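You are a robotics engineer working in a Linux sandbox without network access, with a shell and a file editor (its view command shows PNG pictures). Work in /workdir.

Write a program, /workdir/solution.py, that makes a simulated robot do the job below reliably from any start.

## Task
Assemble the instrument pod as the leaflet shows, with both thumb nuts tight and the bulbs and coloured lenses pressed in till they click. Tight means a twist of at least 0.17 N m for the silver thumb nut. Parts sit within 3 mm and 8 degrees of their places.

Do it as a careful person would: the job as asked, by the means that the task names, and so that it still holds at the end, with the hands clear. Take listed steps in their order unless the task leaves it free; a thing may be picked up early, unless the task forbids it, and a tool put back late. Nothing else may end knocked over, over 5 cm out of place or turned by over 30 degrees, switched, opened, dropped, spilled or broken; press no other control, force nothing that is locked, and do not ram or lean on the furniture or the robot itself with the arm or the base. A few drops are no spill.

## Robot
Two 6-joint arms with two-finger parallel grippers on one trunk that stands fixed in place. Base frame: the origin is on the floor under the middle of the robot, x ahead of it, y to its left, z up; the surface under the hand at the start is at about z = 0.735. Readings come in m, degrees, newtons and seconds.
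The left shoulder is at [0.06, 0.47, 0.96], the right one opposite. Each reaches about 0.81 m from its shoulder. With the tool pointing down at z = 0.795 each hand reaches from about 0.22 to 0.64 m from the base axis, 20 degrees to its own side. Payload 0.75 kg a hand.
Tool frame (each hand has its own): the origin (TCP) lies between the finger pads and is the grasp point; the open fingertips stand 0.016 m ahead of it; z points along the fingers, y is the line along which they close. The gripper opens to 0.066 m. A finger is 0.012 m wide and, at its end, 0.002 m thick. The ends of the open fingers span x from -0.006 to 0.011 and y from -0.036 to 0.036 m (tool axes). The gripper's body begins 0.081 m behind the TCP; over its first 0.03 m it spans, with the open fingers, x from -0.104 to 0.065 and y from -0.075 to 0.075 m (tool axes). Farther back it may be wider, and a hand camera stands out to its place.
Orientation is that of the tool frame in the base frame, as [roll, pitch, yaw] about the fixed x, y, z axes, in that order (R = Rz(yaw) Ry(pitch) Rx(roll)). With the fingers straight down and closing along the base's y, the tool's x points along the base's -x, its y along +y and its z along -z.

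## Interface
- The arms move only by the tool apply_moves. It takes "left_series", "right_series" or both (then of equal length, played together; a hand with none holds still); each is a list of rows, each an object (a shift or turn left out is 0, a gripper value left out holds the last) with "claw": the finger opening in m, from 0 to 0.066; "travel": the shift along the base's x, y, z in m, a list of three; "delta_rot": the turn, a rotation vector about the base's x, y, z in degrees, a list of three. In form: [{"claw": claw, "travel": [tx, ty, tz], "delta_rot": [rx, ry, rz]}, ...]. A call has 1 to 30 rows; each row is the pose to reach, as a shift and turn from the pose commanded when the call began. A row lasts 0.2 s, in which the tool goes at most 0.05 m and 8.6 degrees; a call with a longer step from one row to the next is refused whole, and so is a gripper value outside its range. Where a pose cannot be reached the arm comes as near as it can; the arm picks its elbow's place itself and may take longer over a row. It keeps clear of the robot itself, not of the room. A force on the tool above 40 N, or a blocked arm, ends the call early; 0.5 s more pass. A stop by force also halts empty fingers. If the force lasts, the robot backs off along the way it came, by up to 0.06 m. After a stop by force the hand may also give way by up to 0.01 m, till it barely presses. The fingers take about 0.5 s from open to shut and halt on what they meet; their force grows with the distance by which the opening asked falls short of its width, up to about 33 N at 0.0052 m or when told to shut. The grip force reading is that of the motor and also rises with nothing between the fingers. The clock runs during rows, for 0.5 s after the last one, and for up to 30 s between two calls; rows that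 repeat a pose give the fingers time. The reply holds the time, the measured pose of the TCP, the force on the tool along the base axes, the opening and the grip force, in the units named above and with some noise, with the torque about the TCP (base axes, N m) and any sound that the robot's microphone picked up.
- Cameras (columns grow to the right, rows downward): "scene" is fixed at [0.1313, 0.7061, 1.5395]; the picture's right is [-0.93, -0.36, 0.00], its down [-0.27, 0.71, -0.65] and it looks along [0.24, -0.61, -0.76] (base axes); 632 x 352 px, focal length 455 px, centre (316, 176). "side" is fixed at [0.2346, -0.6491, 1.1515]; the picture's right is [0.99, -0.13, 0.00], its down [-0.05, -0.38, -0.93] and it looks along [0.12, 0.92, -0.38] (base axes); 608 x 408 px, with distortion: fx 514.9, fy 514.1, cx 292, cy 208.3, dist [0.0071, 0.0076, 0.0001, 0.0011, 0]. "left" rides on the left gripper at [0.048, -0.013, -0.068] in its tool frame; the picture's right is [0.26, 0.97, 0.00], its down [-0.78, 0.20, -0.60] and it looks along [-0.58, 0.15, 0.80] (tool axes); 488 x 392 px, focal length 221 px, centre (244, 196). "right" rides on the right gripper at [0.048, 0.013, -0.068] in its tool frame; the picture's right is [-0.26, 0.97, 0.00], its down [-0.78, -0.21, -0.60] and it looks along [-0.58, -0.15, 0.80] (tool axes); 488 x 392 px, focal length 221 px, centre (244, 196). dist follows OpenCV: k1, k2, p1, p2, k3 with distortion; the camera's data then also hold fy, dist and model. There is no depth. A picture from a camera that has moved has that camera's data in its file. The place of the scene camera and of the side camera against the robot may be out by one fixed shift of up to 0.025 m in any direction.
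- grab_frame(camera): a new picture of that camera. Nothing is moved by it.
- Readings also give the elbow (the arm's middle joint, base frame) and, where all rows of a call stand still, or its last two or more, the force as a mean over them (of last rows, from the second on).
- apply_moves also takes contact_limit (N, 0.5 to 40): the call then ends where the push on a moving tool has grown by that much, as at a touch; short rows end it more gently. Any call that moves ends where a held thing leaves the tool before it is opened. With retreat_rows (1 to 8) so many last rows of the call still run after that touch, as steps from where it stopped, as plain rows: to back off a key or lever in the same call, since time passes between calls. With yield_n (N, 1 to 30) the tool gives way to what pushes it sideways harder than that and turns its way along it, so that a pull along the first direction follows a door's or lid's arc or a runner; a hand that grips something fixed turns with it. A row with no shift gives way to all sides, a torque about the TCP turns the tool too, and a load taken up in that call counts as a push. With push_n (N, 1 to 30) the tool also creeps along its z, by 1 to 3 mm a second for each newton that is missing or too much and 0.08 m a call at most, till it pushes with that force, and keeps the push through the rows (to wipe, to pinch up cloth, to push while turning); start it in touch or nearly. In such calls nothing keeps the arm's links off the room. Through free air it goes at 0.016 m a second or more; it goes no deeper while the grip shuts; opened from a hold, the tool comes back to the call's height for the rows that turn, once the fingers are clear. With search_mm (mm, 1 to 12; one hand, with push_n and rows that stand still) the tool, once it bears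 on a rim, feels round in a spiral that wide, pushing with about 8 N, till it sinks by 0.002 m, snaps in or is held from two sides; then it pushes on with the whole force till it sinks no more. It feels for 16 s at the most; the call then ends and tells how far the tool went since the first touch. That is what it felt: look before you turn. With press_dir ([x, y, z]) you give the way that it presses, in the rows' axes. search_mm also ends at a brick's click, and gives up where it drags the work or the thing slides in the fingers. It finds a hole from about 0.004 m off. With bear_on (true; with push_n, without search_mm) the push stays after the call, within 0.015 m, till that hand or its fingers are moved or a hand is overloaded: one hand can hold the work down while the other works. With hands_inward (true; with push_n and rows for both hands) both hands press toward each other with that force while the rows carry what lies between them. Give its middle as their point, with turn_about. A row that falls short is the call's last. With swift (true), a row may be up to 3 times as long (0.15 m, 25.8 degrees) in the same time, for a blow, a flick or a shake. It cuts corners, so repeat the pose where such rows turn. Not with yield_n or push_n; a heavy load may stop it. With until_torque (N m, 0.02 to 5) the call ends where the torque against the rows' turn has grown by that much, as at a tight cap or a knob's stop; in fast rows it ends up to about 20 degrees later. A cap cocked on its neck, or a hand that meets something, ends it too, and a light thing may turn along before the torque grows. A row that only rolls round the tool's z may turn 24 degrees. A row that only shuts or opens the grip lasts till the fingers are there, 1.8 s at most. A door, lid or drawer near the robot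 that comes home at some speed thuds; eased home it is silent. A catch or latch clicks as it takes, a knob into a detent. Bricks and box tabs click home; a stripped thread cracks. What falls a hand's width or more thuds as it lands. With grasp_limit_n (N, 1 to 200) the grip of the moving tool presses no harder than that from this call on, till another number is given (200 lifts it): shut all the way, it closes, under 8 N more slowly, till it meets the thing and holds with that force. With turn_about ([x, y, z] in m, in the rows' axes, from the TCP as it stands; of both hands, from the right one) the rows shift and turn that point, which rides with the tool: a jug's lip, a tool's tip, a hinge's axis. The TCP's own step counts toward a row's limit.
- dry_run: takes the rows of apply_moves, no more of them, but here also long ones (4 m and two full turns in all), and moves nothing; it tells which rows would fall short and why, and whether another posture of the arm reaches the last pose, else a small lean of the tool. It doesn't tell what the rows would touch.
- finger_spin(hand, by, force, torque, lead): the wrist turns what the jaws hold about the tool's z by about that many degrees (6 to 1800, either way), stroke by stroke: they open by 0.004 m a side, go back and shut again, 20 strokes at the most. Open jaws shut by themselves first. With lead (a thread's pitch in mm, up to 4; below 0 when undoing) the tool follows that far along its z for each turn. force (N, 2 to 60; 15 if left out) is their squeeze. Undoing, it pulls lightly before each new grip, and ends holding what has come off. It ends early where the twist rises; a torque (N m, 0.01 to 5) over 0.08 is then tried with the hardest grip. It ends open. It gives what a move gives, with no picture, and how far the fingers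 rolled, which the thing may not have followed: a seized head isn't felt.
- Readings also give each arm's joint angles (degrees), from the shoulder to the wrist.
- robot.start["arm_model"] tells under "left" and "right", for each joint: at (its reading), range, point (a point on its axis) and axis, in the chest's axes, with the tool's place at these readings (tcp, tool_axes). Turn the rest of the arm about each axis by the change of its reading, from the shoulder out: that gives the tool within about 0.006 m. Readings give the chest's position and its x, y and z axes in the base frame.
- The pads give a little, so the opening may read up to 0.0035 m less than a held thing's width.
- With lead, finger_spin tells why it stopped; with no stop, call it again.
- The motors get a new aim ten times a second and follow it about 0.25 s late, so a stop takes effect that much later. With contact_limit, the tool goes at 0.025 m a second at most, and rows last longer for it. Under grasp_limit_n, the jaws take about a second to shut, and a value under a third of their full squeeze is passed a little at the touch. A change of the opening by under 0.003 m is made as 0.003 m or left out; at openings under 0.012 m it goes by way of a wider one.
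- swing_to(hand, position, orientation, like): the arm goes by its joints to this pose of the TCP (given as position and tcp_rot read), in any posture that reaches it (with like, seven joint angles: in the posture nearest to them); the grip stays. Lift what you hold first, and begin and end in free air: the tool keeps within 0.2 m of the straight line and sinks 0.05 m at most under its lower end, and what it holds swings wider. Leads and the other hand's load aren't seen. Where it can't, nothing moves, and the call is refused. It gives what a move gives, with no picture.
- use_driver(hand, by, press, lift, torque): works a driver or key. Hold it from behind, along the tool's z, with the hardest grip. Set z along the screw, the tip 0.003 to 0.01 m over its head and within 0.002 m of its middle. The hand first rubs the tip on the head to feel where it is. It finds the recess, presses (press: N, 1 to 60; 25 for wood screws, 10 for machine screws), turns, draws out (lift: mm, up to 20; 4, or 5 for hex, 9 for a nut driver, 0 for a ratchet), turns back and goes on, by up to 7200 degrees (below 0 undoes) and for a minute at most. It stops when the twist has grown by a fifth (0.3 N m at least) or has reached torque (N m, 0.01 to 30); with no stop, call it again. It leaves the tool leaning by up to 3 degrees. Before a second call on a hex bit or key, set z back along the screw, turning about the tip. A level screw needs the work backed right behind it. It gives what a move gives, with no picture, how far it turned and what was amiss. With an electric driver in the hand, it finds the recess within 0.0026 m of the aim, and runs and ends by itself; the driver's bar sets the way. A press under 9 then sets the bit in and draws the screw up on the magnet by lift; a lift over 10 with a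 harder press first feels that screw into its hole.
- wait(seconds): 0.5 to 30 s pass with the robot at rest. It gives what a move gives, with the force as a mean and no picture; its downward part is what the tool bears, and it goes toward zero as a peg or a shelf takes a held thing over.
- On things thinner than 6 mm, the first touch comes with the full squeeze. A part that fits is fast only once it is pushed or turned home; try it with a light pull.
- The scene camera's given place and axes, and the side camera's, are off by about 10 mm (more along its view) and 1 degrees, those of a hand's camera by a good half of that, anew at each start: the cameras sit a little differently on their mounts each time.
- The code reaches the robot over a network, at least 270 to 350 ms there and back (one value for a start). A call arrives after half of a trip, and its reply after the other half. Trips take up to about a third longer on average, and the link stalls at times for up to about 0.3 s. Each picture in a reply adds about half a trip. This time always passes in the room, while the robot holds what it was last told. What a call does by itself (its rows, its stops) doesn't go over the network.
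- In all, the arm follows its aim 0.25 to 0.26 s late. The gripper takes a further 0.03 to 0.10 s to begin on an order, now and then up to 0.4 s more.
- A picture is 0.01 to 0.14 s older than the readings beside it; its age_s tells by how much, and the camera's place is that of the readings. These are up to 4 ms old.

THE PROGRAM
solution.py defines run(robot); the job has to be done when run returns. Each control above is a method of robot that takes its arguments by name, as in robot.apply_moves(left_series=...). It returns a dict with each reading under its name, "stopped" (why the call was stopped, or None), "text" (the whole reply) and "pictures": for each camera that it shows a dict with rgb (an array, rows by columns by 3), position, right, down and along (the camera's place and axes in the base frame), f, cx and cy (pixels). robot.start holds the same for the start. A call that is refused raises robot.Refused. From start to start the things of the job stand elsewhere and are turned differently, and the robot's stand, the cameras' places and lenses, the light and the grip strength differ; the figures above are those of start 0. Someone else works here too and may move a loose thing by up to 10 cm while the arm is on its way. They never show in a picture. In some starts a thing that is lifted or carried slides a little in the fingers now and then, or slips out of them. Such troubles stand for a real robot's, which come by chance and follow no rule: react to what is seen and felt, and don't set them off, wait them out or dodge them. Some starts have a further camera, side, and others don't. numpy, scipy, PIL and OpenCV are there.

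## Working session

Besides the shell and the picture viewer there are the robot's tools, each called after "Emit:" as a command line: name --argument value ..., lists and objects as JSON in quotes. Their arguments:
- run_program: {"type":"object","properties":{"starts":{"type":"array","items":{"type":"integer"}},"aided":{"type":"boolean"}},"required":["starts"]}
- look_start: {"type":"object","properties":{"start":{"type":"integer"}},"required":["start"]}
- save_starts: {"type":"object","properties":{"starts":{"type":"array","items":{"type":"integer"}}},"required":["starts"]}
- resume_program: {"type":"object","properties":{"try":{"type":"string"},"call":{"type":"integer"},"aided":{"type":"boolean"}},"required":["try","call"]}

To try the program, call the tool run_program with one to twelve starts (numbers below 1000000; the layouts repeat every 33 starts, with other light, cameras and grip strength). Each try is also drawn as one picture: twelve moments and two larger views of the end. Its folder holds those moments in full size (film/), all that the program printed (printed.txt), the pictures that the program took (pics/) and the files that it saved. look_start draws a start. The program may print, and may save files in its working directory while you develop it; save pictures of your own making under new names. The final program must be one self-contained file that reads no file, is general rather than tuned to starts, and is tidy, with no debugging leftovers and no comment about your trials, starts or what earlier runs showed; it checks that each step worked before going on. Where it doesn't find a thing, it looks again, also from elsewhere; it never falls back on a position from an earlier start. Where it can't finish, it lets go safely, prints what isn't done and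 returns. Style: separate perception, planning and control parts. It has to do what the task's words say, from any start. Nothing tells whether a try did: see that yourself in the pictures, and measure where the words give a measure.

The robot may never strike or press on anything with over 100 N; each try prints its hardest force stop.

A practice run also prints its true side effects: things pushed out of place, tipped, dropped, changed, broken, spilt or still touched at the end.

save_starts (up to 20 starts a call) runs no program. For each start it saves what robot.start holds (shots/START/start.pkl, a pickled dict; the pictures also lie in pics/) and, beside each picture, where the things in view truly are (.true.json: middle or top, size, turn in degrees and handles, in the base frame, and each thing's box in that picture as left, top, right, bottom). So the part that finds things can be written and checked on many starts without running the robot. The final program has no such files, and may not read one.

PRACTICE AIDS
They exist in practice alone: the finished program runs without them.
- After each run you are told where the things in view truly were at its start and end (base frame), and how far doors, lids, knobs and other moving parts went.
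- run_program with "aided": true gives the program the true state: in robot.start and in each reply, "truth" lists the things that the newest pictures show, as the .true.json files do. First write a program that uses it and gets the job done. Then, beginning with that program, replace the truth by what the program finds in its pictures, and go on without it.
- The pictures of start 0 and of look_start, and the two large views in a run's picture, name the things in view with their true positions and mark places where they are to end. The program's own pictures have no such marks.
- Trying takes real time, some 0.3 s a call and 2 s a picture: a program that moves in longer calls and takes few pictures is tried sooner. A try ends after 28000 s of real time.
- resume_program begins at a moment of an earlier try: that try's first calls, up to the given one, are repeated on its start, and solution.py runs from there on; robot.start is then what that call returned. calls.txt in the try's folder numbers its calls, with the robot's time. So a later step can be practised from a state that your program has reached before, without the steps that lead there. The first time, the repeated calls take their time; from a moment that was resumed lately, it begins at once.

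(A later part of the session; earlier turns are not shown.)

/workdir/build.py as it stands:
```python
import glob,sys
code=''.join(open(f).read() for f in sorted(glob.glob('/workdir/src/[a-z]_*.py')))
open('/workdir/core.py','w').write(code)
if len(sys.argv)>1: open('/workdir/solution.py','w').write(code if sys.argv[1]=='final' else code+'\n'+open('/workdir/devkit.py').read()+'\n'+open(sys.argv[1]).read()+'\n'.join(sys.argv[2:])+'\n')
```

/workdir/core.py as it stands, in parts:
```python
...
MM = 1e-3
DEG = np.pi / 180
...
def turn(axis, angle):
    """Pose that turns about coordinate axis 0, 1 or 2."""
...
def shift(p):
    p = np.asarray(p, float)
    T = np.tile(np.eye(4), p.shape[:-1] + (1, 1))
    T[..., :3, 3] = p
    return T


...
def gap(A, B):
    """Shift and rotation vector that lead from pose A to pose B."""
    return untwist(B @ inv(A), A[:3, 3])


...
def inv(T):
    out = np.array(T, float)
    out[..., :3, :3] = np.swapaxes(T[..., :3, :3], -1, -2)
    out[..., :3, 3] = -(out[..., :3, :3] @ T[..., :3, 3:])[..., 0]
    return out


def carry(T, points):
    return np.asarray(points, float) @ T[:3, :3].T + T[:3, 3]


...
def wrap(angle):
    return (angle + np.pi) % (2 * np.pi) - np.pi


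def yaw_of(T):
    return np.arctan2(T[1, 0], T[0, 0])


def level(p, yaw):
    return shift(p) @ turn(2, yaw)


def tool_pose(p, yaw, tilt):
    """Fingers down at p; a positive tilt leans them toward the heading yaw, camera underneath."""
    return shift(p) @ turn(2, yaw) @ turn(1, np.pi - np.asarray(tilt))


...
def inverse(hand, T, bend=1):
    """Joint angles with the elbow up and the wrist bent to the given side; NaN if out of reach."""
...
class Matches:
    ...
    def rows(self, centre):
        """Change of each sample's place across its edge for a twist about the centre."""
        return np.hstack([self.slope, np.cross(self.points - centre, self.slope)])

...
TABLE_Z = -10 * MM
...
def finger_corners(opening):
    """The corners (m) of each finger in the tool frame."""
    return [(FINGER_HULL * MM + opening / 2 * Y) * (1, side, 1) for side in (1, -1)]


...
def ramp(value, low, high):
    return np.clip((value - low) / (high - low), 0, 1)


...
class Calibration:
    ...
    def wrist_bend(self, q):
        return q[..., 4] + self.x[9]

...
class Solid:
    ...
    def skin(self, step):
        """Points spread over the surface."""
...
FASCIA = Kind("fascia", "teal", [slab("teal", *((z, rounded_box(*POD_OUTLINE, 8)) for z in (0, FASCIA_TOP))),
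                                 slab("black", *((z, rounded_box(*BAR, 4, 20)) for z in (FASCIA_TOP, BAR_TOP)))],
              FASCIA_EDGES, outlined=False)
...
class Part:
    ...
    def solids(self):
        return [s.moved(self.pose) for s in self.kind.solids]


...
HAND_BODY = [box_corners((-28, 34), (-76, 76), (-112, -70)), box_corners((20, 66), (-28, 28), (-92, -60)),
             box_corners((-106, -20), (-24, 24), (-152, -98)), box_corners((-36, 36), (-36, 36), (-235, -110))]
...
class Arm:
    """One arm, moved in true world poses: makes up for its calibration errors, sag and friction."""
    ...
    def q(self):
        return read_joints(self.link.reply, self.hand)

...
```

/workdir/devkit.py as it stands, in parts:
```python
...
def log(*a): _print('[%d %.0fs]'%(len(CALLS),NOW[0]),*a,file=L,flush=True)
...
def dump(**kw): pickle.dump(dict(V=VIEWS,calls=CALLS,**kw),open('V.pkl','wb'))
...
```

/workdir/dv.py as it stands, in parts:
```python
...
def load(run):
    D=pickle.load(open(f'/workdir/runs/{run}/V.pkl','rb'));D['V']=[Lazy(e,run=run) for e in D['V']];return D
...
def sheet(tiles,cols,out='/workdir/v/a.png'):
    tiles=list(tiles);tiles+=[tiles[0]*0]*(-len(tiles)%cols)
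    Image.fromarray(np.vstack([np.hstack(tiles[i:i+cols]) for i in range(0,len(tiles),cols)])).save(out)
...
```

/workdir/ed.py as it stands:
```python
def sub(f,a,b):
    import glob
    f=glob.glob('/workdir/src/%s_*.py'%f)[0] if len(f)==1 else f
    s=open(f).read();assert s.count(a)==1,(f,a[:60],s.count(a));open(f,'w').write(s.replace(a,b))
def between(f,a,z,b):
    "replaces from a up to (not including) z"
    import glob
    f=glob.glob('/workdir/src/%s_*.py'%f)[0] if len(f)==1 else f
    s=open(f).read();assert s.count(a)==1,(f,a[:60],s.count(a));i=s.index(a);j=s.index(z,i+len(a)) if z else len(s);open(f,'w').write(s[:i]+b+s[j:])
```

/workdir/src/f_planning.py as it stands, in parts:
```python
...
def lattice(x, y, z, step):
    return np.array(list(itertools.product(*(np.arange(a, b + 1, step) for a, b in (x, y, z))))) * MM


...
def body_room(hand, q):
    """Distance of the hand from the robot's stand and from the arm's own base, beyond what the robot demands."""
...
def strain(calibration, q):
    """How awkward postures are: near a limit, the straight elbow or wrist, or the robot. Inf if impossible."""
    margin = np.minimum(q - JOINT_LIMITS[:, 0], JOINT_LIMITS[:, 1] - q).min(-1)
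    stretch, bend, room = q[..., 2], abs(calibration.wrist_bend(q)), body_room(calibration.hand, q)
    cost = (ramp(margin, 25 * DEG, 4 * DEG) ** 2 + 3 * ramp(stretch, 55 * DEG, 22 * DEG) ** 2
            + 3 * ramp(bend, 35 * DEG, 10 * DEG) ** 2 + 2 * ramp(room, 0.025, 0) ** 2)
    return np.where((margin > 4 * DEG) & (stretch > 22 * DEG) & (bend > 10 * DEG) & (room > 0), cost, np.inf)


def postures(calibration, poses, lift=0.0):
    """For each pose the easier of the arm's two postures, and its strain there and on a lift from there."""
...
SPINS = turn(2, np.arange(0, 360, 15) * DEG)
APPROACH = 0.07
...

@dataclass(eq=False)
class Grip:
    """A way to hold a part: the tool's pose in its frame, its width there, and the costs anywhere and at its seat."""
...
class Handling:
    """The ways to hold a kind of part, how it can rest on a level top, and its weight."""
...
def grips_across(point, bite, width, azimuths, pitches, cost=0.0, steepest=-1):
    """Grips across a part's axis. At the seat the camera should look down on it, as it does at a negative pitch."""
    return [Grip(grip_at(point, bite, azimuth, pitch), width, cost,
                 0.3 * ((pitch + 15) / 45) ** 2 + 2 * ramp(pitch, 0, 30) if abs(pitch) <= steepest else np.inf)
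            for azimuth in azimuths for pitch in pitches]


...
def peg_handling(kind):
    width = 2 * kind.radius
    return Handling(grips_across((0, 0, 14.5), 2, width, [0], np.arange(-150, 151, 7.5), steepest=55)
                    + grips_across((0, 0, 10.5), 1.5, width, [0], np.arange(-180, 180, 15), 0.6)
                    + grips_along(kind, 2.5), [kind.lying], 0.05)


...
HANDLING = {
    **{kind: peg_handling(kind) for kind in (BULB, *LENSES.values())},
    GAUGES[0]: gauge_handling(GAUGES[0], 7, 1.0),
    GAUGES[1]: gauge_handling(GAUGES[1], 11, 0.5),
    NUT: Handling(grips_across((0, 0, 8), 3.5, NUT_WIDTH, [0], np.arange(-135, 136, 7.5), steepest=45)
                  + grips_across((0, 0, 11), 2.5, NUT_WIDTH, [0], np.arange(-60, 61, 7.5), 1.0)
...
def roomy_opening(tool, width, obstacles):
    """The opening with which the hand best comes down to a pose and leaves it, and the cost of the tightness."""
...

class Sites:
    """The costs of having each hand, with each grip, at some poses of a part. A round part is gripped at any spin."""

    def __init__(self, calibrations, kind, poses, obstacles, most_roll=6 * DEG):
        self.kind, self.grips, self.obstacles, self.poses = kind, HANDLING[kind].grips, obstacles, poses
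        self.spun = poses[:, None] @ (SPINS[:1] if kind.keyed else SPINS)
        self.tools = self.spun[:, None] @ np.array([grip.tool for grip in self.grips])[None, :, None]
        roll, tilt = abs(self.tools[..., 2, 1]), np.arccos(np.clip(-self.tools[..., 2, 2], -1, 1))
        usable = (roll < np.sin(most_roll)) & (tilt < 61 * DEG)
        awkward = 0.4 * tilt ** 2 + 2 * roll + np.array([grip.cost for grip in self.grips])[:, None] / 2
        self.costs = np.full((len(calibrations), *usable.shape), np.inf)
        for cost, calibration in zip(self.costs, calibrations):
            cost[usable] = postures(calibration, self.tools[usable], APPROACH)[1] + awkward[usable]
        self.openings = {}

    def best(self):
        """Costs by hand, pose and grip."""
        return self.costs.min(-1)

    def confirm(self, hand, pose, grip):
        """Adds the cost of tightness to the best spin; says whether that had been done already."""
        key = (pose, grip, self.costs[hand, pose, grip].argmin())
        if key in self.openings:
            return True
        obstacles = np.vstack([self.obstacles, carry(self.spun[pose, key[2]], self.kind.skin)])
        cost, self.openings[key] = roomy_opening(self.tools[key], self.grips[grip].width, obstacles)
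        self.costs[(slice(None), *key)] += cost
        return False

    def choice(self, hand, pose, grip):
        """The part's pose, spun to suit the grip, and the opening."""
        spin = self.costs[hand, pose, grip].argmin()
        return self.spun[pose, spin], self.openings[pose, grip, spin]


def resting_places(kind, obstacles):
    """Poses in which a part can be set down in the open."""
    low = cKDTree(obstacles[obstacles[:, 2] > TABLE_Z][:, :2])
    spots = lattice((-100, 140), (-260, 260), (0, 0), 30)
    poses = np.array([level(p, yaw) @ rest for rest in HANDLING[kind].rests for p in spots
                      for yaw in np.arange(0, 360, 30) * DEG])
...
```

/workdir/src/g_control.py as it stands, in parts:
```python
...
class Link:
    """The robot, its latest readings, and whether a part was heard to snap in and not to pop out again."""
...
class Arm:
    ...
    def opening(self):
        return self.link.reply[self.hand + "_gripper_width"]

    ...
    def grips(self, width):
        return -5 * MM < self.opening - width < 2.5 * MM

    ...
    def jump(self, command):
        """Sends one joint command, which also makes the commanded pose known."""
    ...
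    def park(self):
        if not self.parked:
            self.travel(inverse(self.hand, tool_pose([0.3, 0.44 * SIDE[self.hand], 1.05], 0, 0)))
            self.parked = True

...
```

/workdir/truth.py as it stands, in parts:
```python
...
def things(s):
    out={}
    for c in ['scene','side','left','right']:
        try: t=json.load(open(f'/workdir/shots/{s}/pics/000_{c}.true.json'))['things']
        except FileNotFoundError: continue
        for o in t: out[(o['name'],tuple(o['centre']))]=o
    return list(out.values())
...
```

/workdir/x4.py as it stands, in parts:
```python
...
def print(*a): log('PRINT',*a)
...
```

```bash
cd /workdir && cat > b.py <<'E'
from ed import *
between('f','class Sites:','@dataclass\nclass Transfer','''class Sites:
    """The costs of having each hand, with each grip, at some poses of a part. A round part is gripped at any spin."""

    def __init__(self, calibrations, kind, poses, obstacles, most_roll=6 * DEG):
        self.kind, self.grips, self.obstacles, self.poses = kind, HANDLING[kind].grips, obstacles, poses
        ways = (SPINS[:1] if kind.keyed else SPINS) @ np.array([grip.tool for grip in self.grips])[:, None]
        roll, rise = (np.einsum("pi,gsi->pgs", poses[:, 2, :3], ways[..., :3, axis]) for axis in (1, 2))
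        usable = np.argwhere((abs(roll) < np.sin(most_roll)) & (-rise > np.cos(61 * DEG)))
        self.costs = np.full((len(calibrations), *roll.shape), np.inf, np.float32)
        for batch in np.array_split(usable, 1 + len(usable) // 4000):
            pose, grip, spin = batch.T
            tools = poses[pose] @ ways[grip, spin]
            awkward = 0.8 * (1 + tools[:, 2, 2]) + 2 * abs(tools[:, 2, 1]) + [self.grips[g].cost / 2 for g in grip]
            for cost, calibration in zip(self.costs, calibrations):
                cost[pose, grip, spin] = postures(calibration, tools, APPROACH)[1] + awkward
        self.best = self.costs.min(-1)
        self.openings = {}

    def confirm(self, hand, pose, grip):
        """Adds the cost of tightness to the best spin; says whether that had been done already."""
        spin = self.costs[hand, pose, grip].argmin()
        if (pose, grip, spin) in self.openings:
            return True
        spun = self.poses[pose] @ SPINS[spin]
        cost, self.openings[pose, grip, spin] = roomy_opening(spun @ self.grips[grip].tool, self.grips[grip].width,
                                                              np.vstack([self.obstacles, carry(spun, self.kind.skin)]))
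        self.costs[:, pose, grip, spin] += cost
        self.best[:, pose, grip] = self.costs[:, pose, grip].min(-1)
        return False

    def choice(self, hand, pose, grip):
        """The part's pose, spun to suit the grip, and the opening."""
        spin = self.costs[hand, pose, grip].argmin()
        return self.poses[pose] @ SPINS[spin], self.openings[pose, grip, spin]


def resting_places(kind, obstacles):
    """Poses in which a part can be set down in the open, and the costs of their crowding."""
    low = cKDTree(obstacles[obstacles[:, 2] > TABLE_Z][:, :2])
    spots = lattice((-100, 140), (-260, 260), (0, 0), 20 if kind is FASCIA else 40)
    poses = np.array([level(p, yaw) @ rest for rest in HANDLING[kind].rests for p in spots
                      for yaw in np.arange(0, 360 if kind.keyed or rest[2, 2] < 0.5 else 1, 30) * DEG])
    footprint = kind.skin[::max(1, len(kind.skin) // 150)]
    points = footprint @ np.swapaxes(poses[:, :3, :3], 1, 2) + poses[:, None, :3, 3]
    room = low.query(points[..., :2], distance_upper_bound=0.05)[0].min(1)
    return poses[room > 0.012], ramp(room[room > 0.012], 0.03, 0.012)


''')
s=open('src/f_planning.py').read().replace('.best()','.best');open('src/f_planning.py','w').write(s)
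sub('f','''    stretch, bend, room = q[..., 2], abs(calibration.wrist_bend(q)), body_room(calibration.hand, q)
''','''    stretch, bend, room = q[..., 2], abs(calibration.wrist_bend(q)), np.zeros(margin.shape)
    possible = (margin > 4 * DEG) & (stretch > 22 * DEG) & (bend > 10 * DEG)
    room[possible] = body_room(calibration.hand, q[possible])
''')
sub('f','''    return np.where((margin > 4 * DEG) & (stretch > 22 * DEG) & (bend > 10 * DEG) & (room > 0), cost, np.inf)''','''    return np.where(room > 0, cost, np.inf)''')
sub('f','''    width = 2 * kind.radius
    return Handling(grips_across((0, 0, 14.5), 2, width, [0], np.arange(-150, 151, 7.5), steepest=55)
                    + grips_across((0, 0, 10.5), 1.5, width, [0], np.arange(-180, 180, 15), 0.6)
''','''    width, stem = 2 * kind.radius, 2 * kind.solids[0].corners[:, 1].max()
    return Handling(grips_across((0, 0, 14.5), 2, width, [0], np.arange(-150, 151, 7.5), steepest=55)
                    + grips_across((0, 0, 10), 1, width, [0], np.arange(-180, 180, 15), 0.6)
                    + grips_across((0, 0, 1.5), 1.5, stem, [0], np.arange(90, 271, 15), 1.0)
''')
E
python3 b.py && python3 build.py && (/usr/bin/env time -v timeout 500 python3 m5.py $(seq 0 2 32) > v/p0.txt 2>&1 &  timeout 500 python3 m5.py $(seq 1 2 32) > v/p1.txt 2>&1; wait); cat v/p0.txt v/p1.txt | grep -E '^[0-9]|Maximum|Error|No such' | sort -n | cut -c1-260
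```

```text
env: ‘time’: No such file or directory
1 10s bulb:L15/0*1.0(3.9)L45/-45(1.2)
3 7s
5 7s
7 13s thum:R-30/0*1.0(3.5)R52/-38(0.6) blue:R0/0*1.0(3.3)R45/-45(0.7)
9 7s bulb:L15/15*1.0(4.5)R45/-45(1.4)
11 11s bulb:FAIL[-63. 311.  -4.] red :L-15/0*1.0(3.2)L45/-45(0.6)
13 12s thum:R45/45*1.0(6.4)R-38/-38(0.7) red :R-30/0*1.0(3.9)R45/-45(0.6)
15 8s
17 9s thum:R17r15/8(2.7)R52/-38(0.6) red :R30/15*1.0(3.9)R45/-45(0.8)
19 4s
21 6s
23 9s
25 13s thum:R17r15/8(2.7)R52/-38(0.6) gree:L30/0*1.0(3.4)L45/-45(0.6)
27 14s
29 13s
31 12s bulb:L15/0*1.0(3.4)L38/-52(0.8) fasc:R-30/-30(6.0)R0/0(3.1)R-22/-22(0.3) gree:FAIL[  41. -308.   -4.]
```

```bash
cd /workdir && (timeout 550 python3 m5.py $(seq 0 2 32) $(seq 100 4 132) $(seq 101 4 132) > v/p0.txt 2>&1 &  timeout 550 python3 m5.py $(seq 102 4 132) $(seq 103 4 132) > v/p1.txt 2>&1; wait); cat v/p0.txt v/p1.txt | grep -E '^[0-9].*:|Error' | sort -n | cut -c1-230
```

```text
0 9s red :FAIL[ 176. -132.   -4.]
2 6s red :FAIL[ 177. -189.   -4.]
4 5s red :R0/0*1.0(3.1)R45/-45(0.6)
8 24s bulb:L-15/-15*0.6(3.6)L45/-45(1.4) blue:FAIL[-141.  -54.   -1.]
10 8s thum:R-38r34/30*1.0(7.0)L45/-45(0.9)
12 10s bulb:L15/0*1.0(4.0)L45/-45(1.4)
16 3s bulb:L47r15/-45(1.5) gree:R0/0*1.0(3.1)R45/-45(0.6)
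24 14s bulb:L-38/-38(5.7)L45/-45(1.6) bulb:L30/30*1.0(5.8)L45/-45(1.5)
26 7s thum:FAIL[202. -44.  -4.]
28 9s bulb:FAIL[-107.  291.    6.] bulb:FAIL[-111.    2.    6.]
30 10s blue:R-40/45*0.6(3.8)R38/-52(0.8) red :R45/45*0.6(5.4)R38/-52(0.8)
32 7s fasc:FAIL[143. -11.  14.]
100 13s bulb:L-15/-15*0.6(3.3)L38/-52(0.8) red :FAIL[ 176. -132.   -4.]
101 13s bulb:L15/0*1.0(3.9)L45/-45(1.2) blue:R15/15*0.6(2.9)R45/-45(0.7)
102 6s red :FAIL[ 177. -189.   -4.]
107 11s thum:R-30/0*1.0(3.5)R52/-38(0.6) blue:R0/0*1.0(3.3)R45/-45(0.7)
108 20s blue:FAIL[-141.  -54.   -1.]
109 6s bulb:FAIL[-79. 309.  -4.]
110 7s thum:R-38r34/30*1.0(7.0)L45/-45(0.9)
111 7s bulb:L0/0*1.0(4.0)L45/-45(1.1) blue:R0/0*0.6(3.7)R38/-52(1.2)
113 11s thum:R45/45*1.0(6.4)R-38/-38(0.7) red :R-30/0*1.0(3.9)R45/-45(0.6)
117 8s thum:R15r15/0(2.7)R52/-38(0.6)
118 16s red :R-30/-30*0.6(6.2)R45/-45(0.9)
124 12s bulb:L-30/-30*1.0(5.3)L45/-45(1.6) bulb:L-30/-30*1.0(4.5)L45/-45(1.4) bulb:L38/38(5.4)L45/-45(1.5)
125 13s bulb:L47r15/-45(2.4) thum:R15r15/0(2.8)R52/-38(0.6) gree:L30/0*1.0(3.4)L45/-45(0.6)
126 9s thum:FAIL[202. -44.  -4.]
128 9s bulb:FAIL[-107.  291.    6.] bulb:L30/30*1.0(6.5)L45/-45(2.0)
130 13s blue:R-40/45*0.6(3.8)R38/-52(0.8)
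131 9s bulb:L-15/0*1.0(3.4)L38/-52(0.8) fasc:R-30/-30(6.0)R0/0(3.1)R-22/-22(0.3) gree:R15r15/0*0.6(3.3)R45/-45(0.6)
132 10s fasc:FAIL[143. -11.  14.]
```

```bash
cd /workdir && cat > a.py <<'E'
from m5 import *
import json
T=[]
for s in (0,2,8,26,28,32):
    th=truth.things(s);b=[t for t in th if 'board' in t['name']][0];W=inv(level([*b['centre'][:2],.745],(b['yaw']+90)*DEG)@shift([-.02,0,0]))
    print(s,'origin',inv(W)[:2,3]/MM,'yaw %.0f'%(yaw_of(inv(W))/DEG),[(t['name'],carry(W,t['centre']).round(3).tolist(),t['size']) for t in th if 'leaf' in t['name'] or 'stand' in t['name']])
    T.append(cv2.resize(np.array(Image.open(f'shots/{s}/pics/000_scene.png').convert('RGB'))[20:352,60:600],None,fx=1.2,fy=1.2))
sheet(T,2)
E
python3 a.py
```

```text
0 origin [393.   124.35] yaw -1 []
2 origin [465. -30.] yaw 0 []
8 origin [365. 120.] yaw 0 [('pod leaflet', [0.354, 0.057, 0.123], [0.42, 0.193, 0.265])]
26 origin [407.    41.35] yaw -1 []
28 origin [317.   -32.35] yaw 1 [('pod leaflet', [0.339, 0.071, 0.123], [0.42, 0.193, 0.265])]
32 origin [415.  20.] yaw 0 [('pod leaflet', [0.368, -0.003, 0.123], [0.42, 0.193, 0.265])]
```

View /workdir/v/a.png

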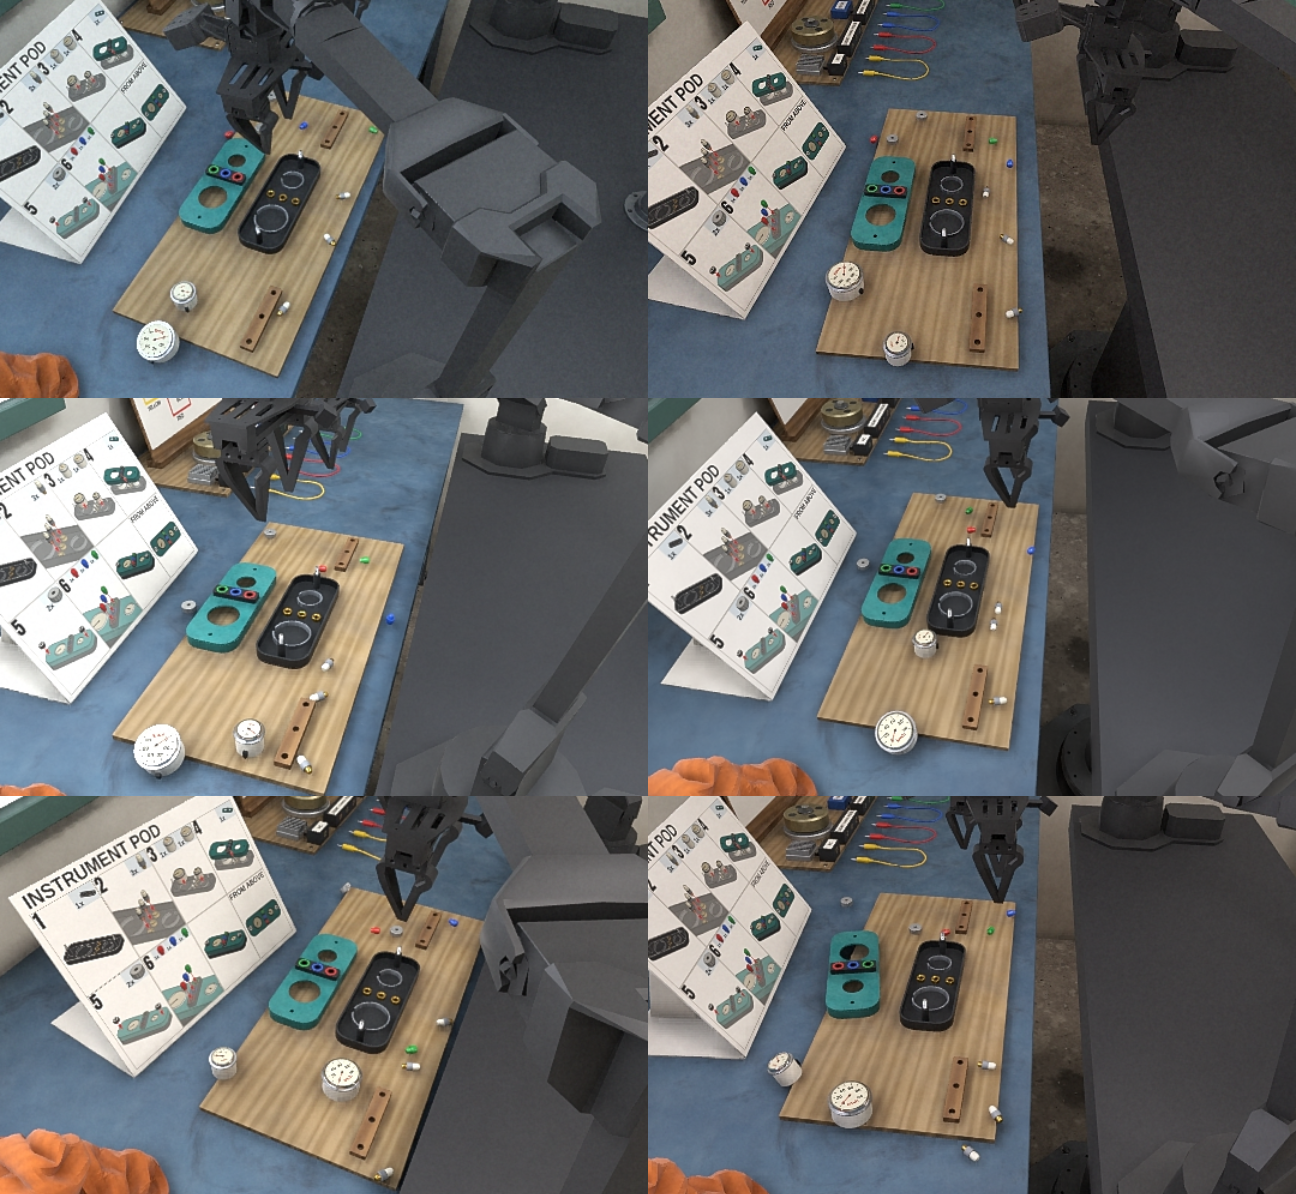

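```bash
cd /workdir
cat > a.py <<'E'
from m5 import *
X0=[]
for s in range(33):
    th=truth.things(s);b=[t for t in th if 'board' in t['name']][0];W=inv(level([*b['centre'][:2],.745],(b['yaw']+90)*DEG)@shift([-.02,0,0]))
    for t in th:
        if 'leaf' in t['name']: X0.append((*(carry(W,t['centre'])/MM)[:2],wrap(t['yaw']*DEG+yaw_of(W))/DEG))
    print(s,(inv(W)[:2,3]/MM).round(),end='; ')
X0=np.array(X0);print();print(len(X0),X0.min(0),X0.max(0))
print(set(t['name'] for s in range(33) for t in truth.things(s)))
E
python3 a.py; grep -n "body" runs/010*/printed.txt runs/01[0-8]*/log.txt 2>/dev/null | cut -c1-260 | head -5; cat x2.py | head -40
```

```text
0 [393. 124.]; 1 [365. -30.]; 2 [465. -30.]; 3 [415. -80.]; 4 [415.  20.]; 5 [475. 181.]; 6 [357. -17.]; 7 [368. 108.]; 8 [365. 120.]; 9 [415. -80.]; 10 [415.  94.]; 11 [413. 145.]; 12 [363.  17.]; 13 [415.  20.]; 14 [482. -52.]; 15 [423. -62.]; 16 [420.  15.]; 17 [414. 127.]; 18 [365.  70.]; 19 [410. -34.]; 20 [435.  33.]; 21 [403. -86.]; 22 [415.  20.]; 23 [409.  26.]; 24 [308.  86.]; 25 [372. 164.]; 26 [407.  41.]; 27 [363. -21.]; 28 [317. -32.]; 29 [365.  70.]; 30 [418.  60.]; 31 [415.  20.]; 32 [415.  20.]; 
13 [ 326.86  -87.18 -108.  ] [368.    98.52 -81.  ]
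{'yellow plug', 'black pod back', 'pod leaflet', 'small panel bulb', 'red warning lens', 'speedometer', 'pod parts board', 'teal pod fascia', 'orange work shirt', 'fuel gauge', 'yellow patch lead', 'green warning lens', 'silver thumb nut', 'blue warning lens'}
runs/010_start0/log.txt:80:[133 188s]    > apply_moves None left hand out of reach, approached as far as the arm can: row 4 (row 4: the arm would meet the robot's body; short by 0.01 m and 0.0 degrees) | stops so far: 1, the hardest at 44 N
runs/010_start0/log.txt:83:[136 191s]    > apply_moves None left hand out of reach, approached as far as the arm can: row 2 (row 2: the arm would meet the robot's body; short by 0.007 m and 0.0 degrees) | stops so far: 1, the hardest at 44 N
runs/010_start0/log.txt:98:[146 204s]    > apply_moves None left hand out of reach, approached as far as the arm can: row 2 (row 2: the arm would meet the robot's body; short by 0.006 m and 1.0 degrees) | stops so far: 1, the hardest at 44 N
runs/010_start0/log.txt:102:[149 207s]    > apply_moves None left hand out of reach, approached as far as the arm can: row 1 (row 1: the arm would meet the robot's body; short by 0.007 m and 1.0 degrees) | stops so far: 1, the hardest at 44 N
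runs/010_start0/log.txt:105:[151 209s]    > apply_moves None left hand out of reach, approached as far as the arm can: row 1 (row 1: the arm would meet the robot's body; short by 0.006 m and 1.0 degrees) | stops so far: 1, the hardest at 44 N
def look_at(arm,target,distance,yaw,tilt):
    dy,dt=np.meshgrid(np.arange(-40,41,10)*DEG,np.arange(-30,31,5)*DEG)
    P=viewpoints(arm.calibration,np.array(target,float),distance,yaw+dy.ravel(),tilt+dt.ravel())
    q,c=postures(arm.calibration,P);c=c*.3+(dy.ravel()/(25*DEG))**2+(dt.ravel()/(15*DEG))**2+.2*np.nan_to_num(abs(q-arm.q).max(1))
    if arm.calibration.sightings: c[lowest(P,arm.opening,arm.load)<SAFE_HEIGHT]=np.inf
    for k in np.argsort(c)[:40]:
        if not np.isfinite(c[k]): break
        stops=route(arm.calibration,arm.q,q[k],arm.opening,arm.load) if arm.calibration.sightings else [q[k]]
        if stops:
            try: arm.swing(*stops);return arm.look()
            except Failed as e: log(e)
    log('no view',target,distance,yaw/DEG,tilt/DEG)
def calibrate(arm):
    cal=arm.calibration;s=SIDE[arm.hand];first=[]
    for x,t in((.27,-10),(.42,0),(.55,15)):
        first.append((look_at(arm,[x,.03+.16*s,.745],.33,0,t*DEG),arm.q))
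    v=View(np.max([v.rgb for v,_ in first],0),first[0][0].focal,first[0][0].centre,cal.mount())
    f=fit_mount(v,arm.opening);cal.add(None,f)
    def repose(v,q): v.pose=cal.tool(q)@cal.mount();return v
    B=find_board([repose(*a) for a in first],.745);o=['mount %.2f'%f.share];cal.rough_base=inv(B)
    def learn(v,q):
        repose(v,q);f=fit_camera(v,pod_edges(),np.eye(4),spread(20*MM,4*DEG),(20,14,10,7,5,3,2,2) if len(cal.sightings)<7 else (7,5,3,2,2))
        g=gap(v.pose,f.pose);o.append('%.2f/%.1f/%.1f'%(f.share,np.linalg.norm(g[:3])/MM,np.linalg.norm(g[3:])/DEG))
        if f.share>.6: cal.add(q,f)
    for a in (first[1],first[0],first[2]): learn(*a)
    for x,y,D,yaw,tilt in [(.15,.27,.25,0,20),(.03,.15,.22,-60,20),(-.04,.25,.22,-95,0),(0,.08,.2,-150,-40),(-.1,.02,.25,-20,10),(-.08,.22,.22,0,20),(.03,.15,.22,60,20),(-.04,.25,.22,95,0),(0,.08,.2,150,-40)]:
        t=np.array([x,y*s,0]);v=look_at(arm,t,D,heading_to(cal,t)+yaw*DEG,tilt*DEG)
        if v: first.append((v,arm.q));learn(v,arm.q)
    log(arm.hand,*o,'chi',np.sqrt((cal.errors(cal.x)**2).sum(1)).round(0))
    g=Grid((-.11,.15),(-.29,.29),.006);P=g.points(0);C=[]
    for v,q in first:
        rgb,w=top_view(repose(v,q),g,0);C.append(rgb[(w>0)&(warmth(rgb)>.1)&(box_distance(P,58,0,115,125)>0)])
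    arm.white_balance=WOOD/np.median(np.concatenate(C),0)
def edges_of_pod(scene):
    if scene.fitted(FASCIA): return FASCIA_EDGES.moved(scene.fitted(FASCIA)[0].seat)
    return pod_edges(not scene.fitted(BULB),[k for k in(0,1) if not scene.fitted(GAUGES[k])])
def see_pod(scene,v):
    E=edges_of_pod(scene);S=[s for p in scene.fitted(BULB,*GAUGES) for s in p.solids if not scene.fitted(FASCIA)]
    f=fit_shape([v],lambda v,T,r:unscreened(v,from_above(v,E.moved(T)),S),scene.pod,spread([4*MM,4*MM,1*MM],[.3*DEG,.3*DEG,3*DEG]),(8,6,4,3,2,2))
    mark(E.moved(f.pose).points);log('  pod %.2f/%d'%(f.share,f.good),gap(scene.pod,f.pose)/U6)
```

```bash
cd /workdir && cat > x7.py <<'E'
def run(robot):
    link=Link(robot);arm=Arm(link,'left');out=[]
    Arm(link,'right').park()
    arm.jump(inverse('left',tool_pose([.3,.2,.9],0,0)));A=arm.aim
    for op in (.018,.066):
      arm.grip(op)
      for yaw in (-135,-90,-60,-30,0,30,60,90):
        for pitch,roll in ((0,0),(-20,0),(20,0),(-40,0),(40,0),(0,25),(0,-25)):
            R=tool_pose([0,0,0],yaw*DEG,pitch*DEG)@turn(0,roll*DEG);rows=[]
            for p in ((.3,.2,.9),(.3,.2,.757),(.13,.2,.757)):
                s=gap(A,shift(p)@R);rows.append({"claw":op,"travel":s[:3].tolist(),"delta_rot":(s[3:]/DEG).tolist()})
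            try: t=robot.dry_run(left_series=rows)['text']
            except robot.Refused as e: t='REF '+str(e)
            out.append((op,yaw,pitch,roll,t));log(op,yaw,pitch,roll,t[:400].replace('\n',' | '))
    pickle.dump(out,open('out.pkl','wb'))
E
python3 build.py x7.py
```

```text
(no output)
```

Emit:
run_program --starts '[28]'

```text
start 28: the program ran to its end; ended at 41 s after 116 calls; force stops 0; side effects: none; picture: runs/019_start28/film.png
truly, at the start (base frame, m): black pod back middle [0.317, -0.032, 0.77], turned -89.0 degrees; speedometer middle [0.31, 0.152, 0.762], turned -117.0 degrees; fuel gauge middle [0.477, 0.2, 0.762], turned -129.0 degrees; teal pod fascia middle [0.434, -0.03, 0.759], turned -89.0 degrees; small panel bulb middle [0.205, 0.257, 0.751], turned -128.0 degrees; small panel bulb middle [0.206, -0.032, 0.751], turned 37.0 degrees; small panel bulb middle [0.227, 0.078, 0.751], turned -157.0 degrees; silver thumb nut middle [0.35, -0.217, 0.751], turned -175.0 degrees; silver thumb nut middle [0.496, -0.316, 0.746], turned 133.0 degrees; green warning lens middle [0.236, 0.047, 0.751], turned 44.0 degrees; blue warning lens middle [0.26, -0.294, 0.751], turned -22.0 degrees; red warning lens middle [0.388, -0.203, 0.751], turned 18.0 degrees; pod parts board middle [0.337, -0.032, 0.745], turned -89.0 degrees; pod leaflet middle [0.655, 0.045, 0.868], turned -99.0 degrees; yellow patch lead middle [0.464, -0.515, 0.737]; yellow plug middle [0.559, -0.479, 0.741], turned -90.0 degrees
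truly, at the end (base frame, m): black pod back middle [0.317, -0.032, 0.77], turned -89.0 degrees; speedometer middle [0.31, 0.152, 0.762], turned -117.0 degrees; fuel gauge middle [0.477, 0.2, 0.762], turned -129.0 degrees; teal pod fascia middle [0.434, -0.03, 0.759], turned -89.0 degrees; small panel bulb middle [0.205, 0.257, 0.751], turned -128.0 degrees; small panel bulb middle [0.206, -0.032, 0.751], turned 37.0 degrees; small panel bulb middle [0.227, 0.078, 0.751], turned -157.0 degrees; silver thumb nut middle [0.35, -0.217, 0.751], turned -175.0 degrees; silver thumb nut middle [0.496, -0.316, 0.746], turned 133.0 degrees; green warning lens middle [0.236, 0.047, 0.751], turned 44.0 degrees; blue warning lens middle [0.26, -0.294, 0.751], turned -22.0 degrees; red warning lens middle [0.388, -0.203, 0.751], turned 18.0 degrees; pod parts board middle [0.337, -0.032, 0.745], turned -89.0 degrees; yellow patch lead middle [0.464, -0.515, 0.737]; pod leaflet middle [0.655, 0.045, 0.868], turned -99.0 degrees; orange work shirt middle [0.539, 0.495, 0.781], its own corners (two of the hem, then the upper outer ends) [[0.499, 0.535, 0.737], [0.433, 0.461, 0.737], [0.555, 0.435, 0.736], [0.463, 0.602, 0.736]], the middle of its top edge [0.54, 0.497, 0.737], 12% lying open
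```

```bash
cd /workdir && head -3 runs/019_start28/log.txt | cut -c1-420; cat > a.py <<'E'
from dv import *
O=pickle.load(open('runs/019_start28/out.pkl','rb'));D={}
for op,yaw,pitch,roll,t in O:
    m=re.findall(r"row 3[^;]*?(body)?[^;]*; short by ([\d.]+) m and ([\d.]+)",t)
    R=tool_pose([0,0,0],yaw*DEG,pitch*DEG)@turn(0,roll*DEG)
    xs=np.arange(.3,.13,-.001);T=shift(np.c_[xs,xs*0+.2,xs*0+.757])@R
    q=inverse('left',T,1);ok=body_room('left',q)>0;mine=xs[ok].min() if ok.any() else 0
    D.setdefault((yaw,pitch,roll),[mine*1e3]).append((130+float(m[0][1])*1e3,float(m[0][2])) if m else t[:0])
for k,v in D.items(): print(k,'%.0f'%v[0],*['%.0f/%.0f'%x if x else '-' for x in v[1:]],end=' | ')
E
python3 a.py
```

```text
[0 0s] 0.018 -135 0 0 left hand would fall short: row 3 (row 3: the arm would meet the robot's body; short by 0.115 m and 0.0 degrees; no clear posture reaches the last pose from here)
[0 0s] 0.018 -135 -20 0 left hand would fall short: row 3 (row 3: the arm would meet the robot's body; short by 0.166 m and 0.0 degrees; no clear posture reaches the last pose from here)
[0 0s] 0.018 -135 20 0 left hand would fall short: row 3 (row 3: the arm would meet the robot's body; short by 0.097 m and 0.0 degrees; no clear posture reaches the last pose from here)
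(-135, 0, 0) 244 245/0 245/0 | (-135, -20, 0) 296 296/0 296/0 | (-135, 20, 0) 227 227/0 227/0 | (-135, -40, 0) 0 - - | (-135, 40, 0) 221 207/0 213/0 | (-135, 0, 25) 222 205/0 222/0 | (-135, 0, -25) 290 - - | (-90, 0, 0) 259 252/0 252/0 | (-90, -20, 0) 260 252/0 252/0 | (-90, 20, 0) 261 252/0 252/0 | (-90, -40, 0) 262 251/0 251/0 | (-90, 40, 0) 262 251/0 251/0 | (-90, 0, 25) 232 192/0 214/0 | (-90, 0, -25) 295 288/0 288/0 | (-60, 0, 0) 255 250/0 250/0 | (-60, -20, 0) 240 238/0 238/0 | (-60, 20, 0) 272 265/0 265/0 | (-60, -40, 0) 234 226/0 227/0 | (-60, 40, 0) 286 281/0 281/0 | (-60, 0, 25) 230 204/0 222/0 | (-60, 0, -25) 286 281/0 281/0 | (-30, 0, 0) 257 238/0 238/0 | (-30, -20, 0) 230 207/0 216/0 | (-30, 20, 0) 278 263/0 263/0 | (-30, -40, 0) 216 194/0 205/0 | (-30, 40, 0) 292 281/0 281/0 | (-30, 0, 25) 241 222/0 222/0 | (-30, 0, -25) 274 258/0 258/0 | (0, 0, 0) 263 242/0 242/0 | (0, -20, 0) 232 188/0 188/0 | (0, 20, 0) 287 268/0 268/0 | (0, -40, 0) 201 185/0 185/0 | (0, 40, 0) 0 292/0 292/0 | (0, 0, 25) 264 242/0 242/0 | (0, 0, -25) 263 244/0 244/0 | (30, 0, 0) 257 230/0 232/0 | (30, -20, 0) 230 207/0 216/0 | (30, 20, 0) 278 255/0 255/0 | (30, -40, 0) 216 194/0 205/0 | (30, 40, 0) 292 280/0 280/0 | (30, 0, 25) 274 247/0 247/0 | (30, 0, -25) 241 212/0 219/0 | (60, 0, 0) 255 252/0 252/0 | (60, -20, 0) 240 238/0 238/0 | (60, 20, 0) 272 265/0 265/0 | (60, -40, 0) 234 227/0 227/0 | (60, 40, 0) 286 280/0 280/0 | (60, 0, 25) 286 - - | (60, 0, -25) 230 204/0 222/0 | (90, 0, 0) 259 252/0 252/0 | (90, -20, 0) 260 252/0 252/0 | (90, 20, 0) 261 252/0 252/0 | (90, -40, 0) 262 251/0 251/0 | (90, 40, 0) 262 251/0 251/0 | (90, 0, 25) 295 - - | (90, 0, -25) 232 192/0 214/0 | 
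```

```bash
cd /workdir && cat > a.py <<'E'
from dv import *
from scipy.optimize import least_squares
O=pickle.load(open('runs/019_start28/out.pkl','rb'));D=[]
for op,yaw,pitch,roll,t in O:
    m=re.findall(r"row 3[^;]*?(body)[^;]*; short by ([\d.]+) m and ([\d.]+)",t)
    if m and 'row 2' not in t: D.append((op,yaw,pitch,roll,tool_pose([.13+float(m[0][1]),.2,.757],yaw*DEG,pitch*DEG)@turn(0,roll*DEG)))
th=np.linspace(0,np.pi/2,10);N=np.array([np.cos(th),np.sin(th)])
def dist(e,op,T,B=HAND_BODY): return np.array([((carry(T,c)[:,::2]-e)@N).min(0).max() for c in [*finger_corners(op),*B]])
f=least_squares(lambda x:[(dist(x[:2],d[0],d[4]).min()-x[2])/MM for d in D],[.17,.833,.005],loss='soft_l1');print(f.x)
f=least_squares(lambda x:[(dist(np.array([.17,.833]),d[0],d[4]).min()-x[0])/MM for d in D],[.005],loss='soft_l1');print(f.x)
for d in D:
    r=dist(np.array([.17,.833]),d[0],d[4])/MM
    if d[0]<.03 or r.argmin()<2: print(d[0],d[1:4],'piece',r.argmin(),'%.0f'%r.min(),end=' | ')
E
python3 a.py
```

```text
[ 0.22  0.86 -0.05]
[0.]
0.018 (-135, 0, 0) piece 2 1 | 0.018 (-135, -20, 0) piece 4 7 | 0.018 (-135, 20, 0) piece 2 2 | 0.018 (-135, 40, 0) piece 2 -0 | 0.018 (-135, 0, 25) piece 4 5 | 0.018 (-90, 0, 0) piece 2 6 | 0.018 (-90, -20, 0) piece 2 6 | 0.018 (-90, 20, 0) piece 2 6 | 0.018 (-90, -40, 0) piece 2 5 | 0.018 (-90, 40, 0) piece 2 5 | 0.018 (-90, 0, 25) piece 1 5 | 0.018 (-90, 0, -25) piece 2 2 | 0.018 (-60, 0, 0) piece 2 -3 | 0.018 (-60, -20, 0) piece 2 -0 | 0.018 (-60, 20, 0) piece 2 -3 | 0.018 (-60, -40, 0) piece 2 -0 | 0.018 (-60, 40, 0) piece 2 -4 | 0.018 (-60, 0, 25) piece 3 1 | 0.018 (-60, 0, -25) piece 2 -7 | 0.018 (-30, 0, 0) piece 3 -3 | 0.018 (-30, -20, 0) piece 3 -4 | 0.018 (-30, 20, 0) piece 3 -2 | 0.018 (-30, -40, 0) piece 2 2 | 0.018 (-30, 40, 0) piece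 2 -12 | 0.018 (-30, 0, 25) piece 3 -5 | 0.018 (-30, 0, -25) piece 3 -1 | 0.018 (0, 0, 0) piece 3 6 | 0.018 (0, -20, 0) piece 3 -5 | 0.018 (0, 20, 0) piece 3 5 | 0.018 (0, -40, 0) piece 0 -2 | 0.018 (0, 40, 0) piece 5 9 | 0.018 (0, 0, 25) piece 3 6 | 0.018 (0, 0, -25) piece 3 8 | 0.018 (30, 0, 0) piece 3 -11 | 0.018 (30, -20, 0) piece 3 -4 | 0.018 (30, 20, 0) piece 3 -10 | 0.018 (30, -40, 0) piece 2 2 | 0.018 (30, 40, 0) piece 2 -13 | 0.018 (30, 0, 25) piece 3 -12 | 0.018 (30, 0, -25) piece 3 -15 | 0.018 (60, 0, 0) piece 2 -1 | 0.018 (60, -20, 0) piece 2 -0 | 0.018 (60, 20, 0) piece 2 -3 | 0.018 (60, -40, 0) piece 2 1 | 0.018 (60, 40, 0) piece 2 -5 | 0.018 (60, 0, -25) piece 3 1 | 0.018 (90, 0, 0) piece 2 6 | 0.018 (90, -20, 0) piece 2 6 | 0.018 (90, 20, 0) piece 2 6 | 0.018 (90, -40, 0) piece 2 5 | 0.018 (90, 40, 0) piece 2 5 | 0.018 (90, 0, -25) piece 0 5 | 0.066 (-90, 0, 25) piece 1 6 | 0.066 (-60, 0, 25) piece 1 10 | 0.066 (-30, -40, 0) piece 1 3 | 0.066 (0, -40, 0) piece 0 -2 | 0.066 (30, -40, 0) piece 0 3 | 0.066 (60, 0, -25) piece 0 10 | 0.066 (90, 0, -25) piece 0 6 | 
```

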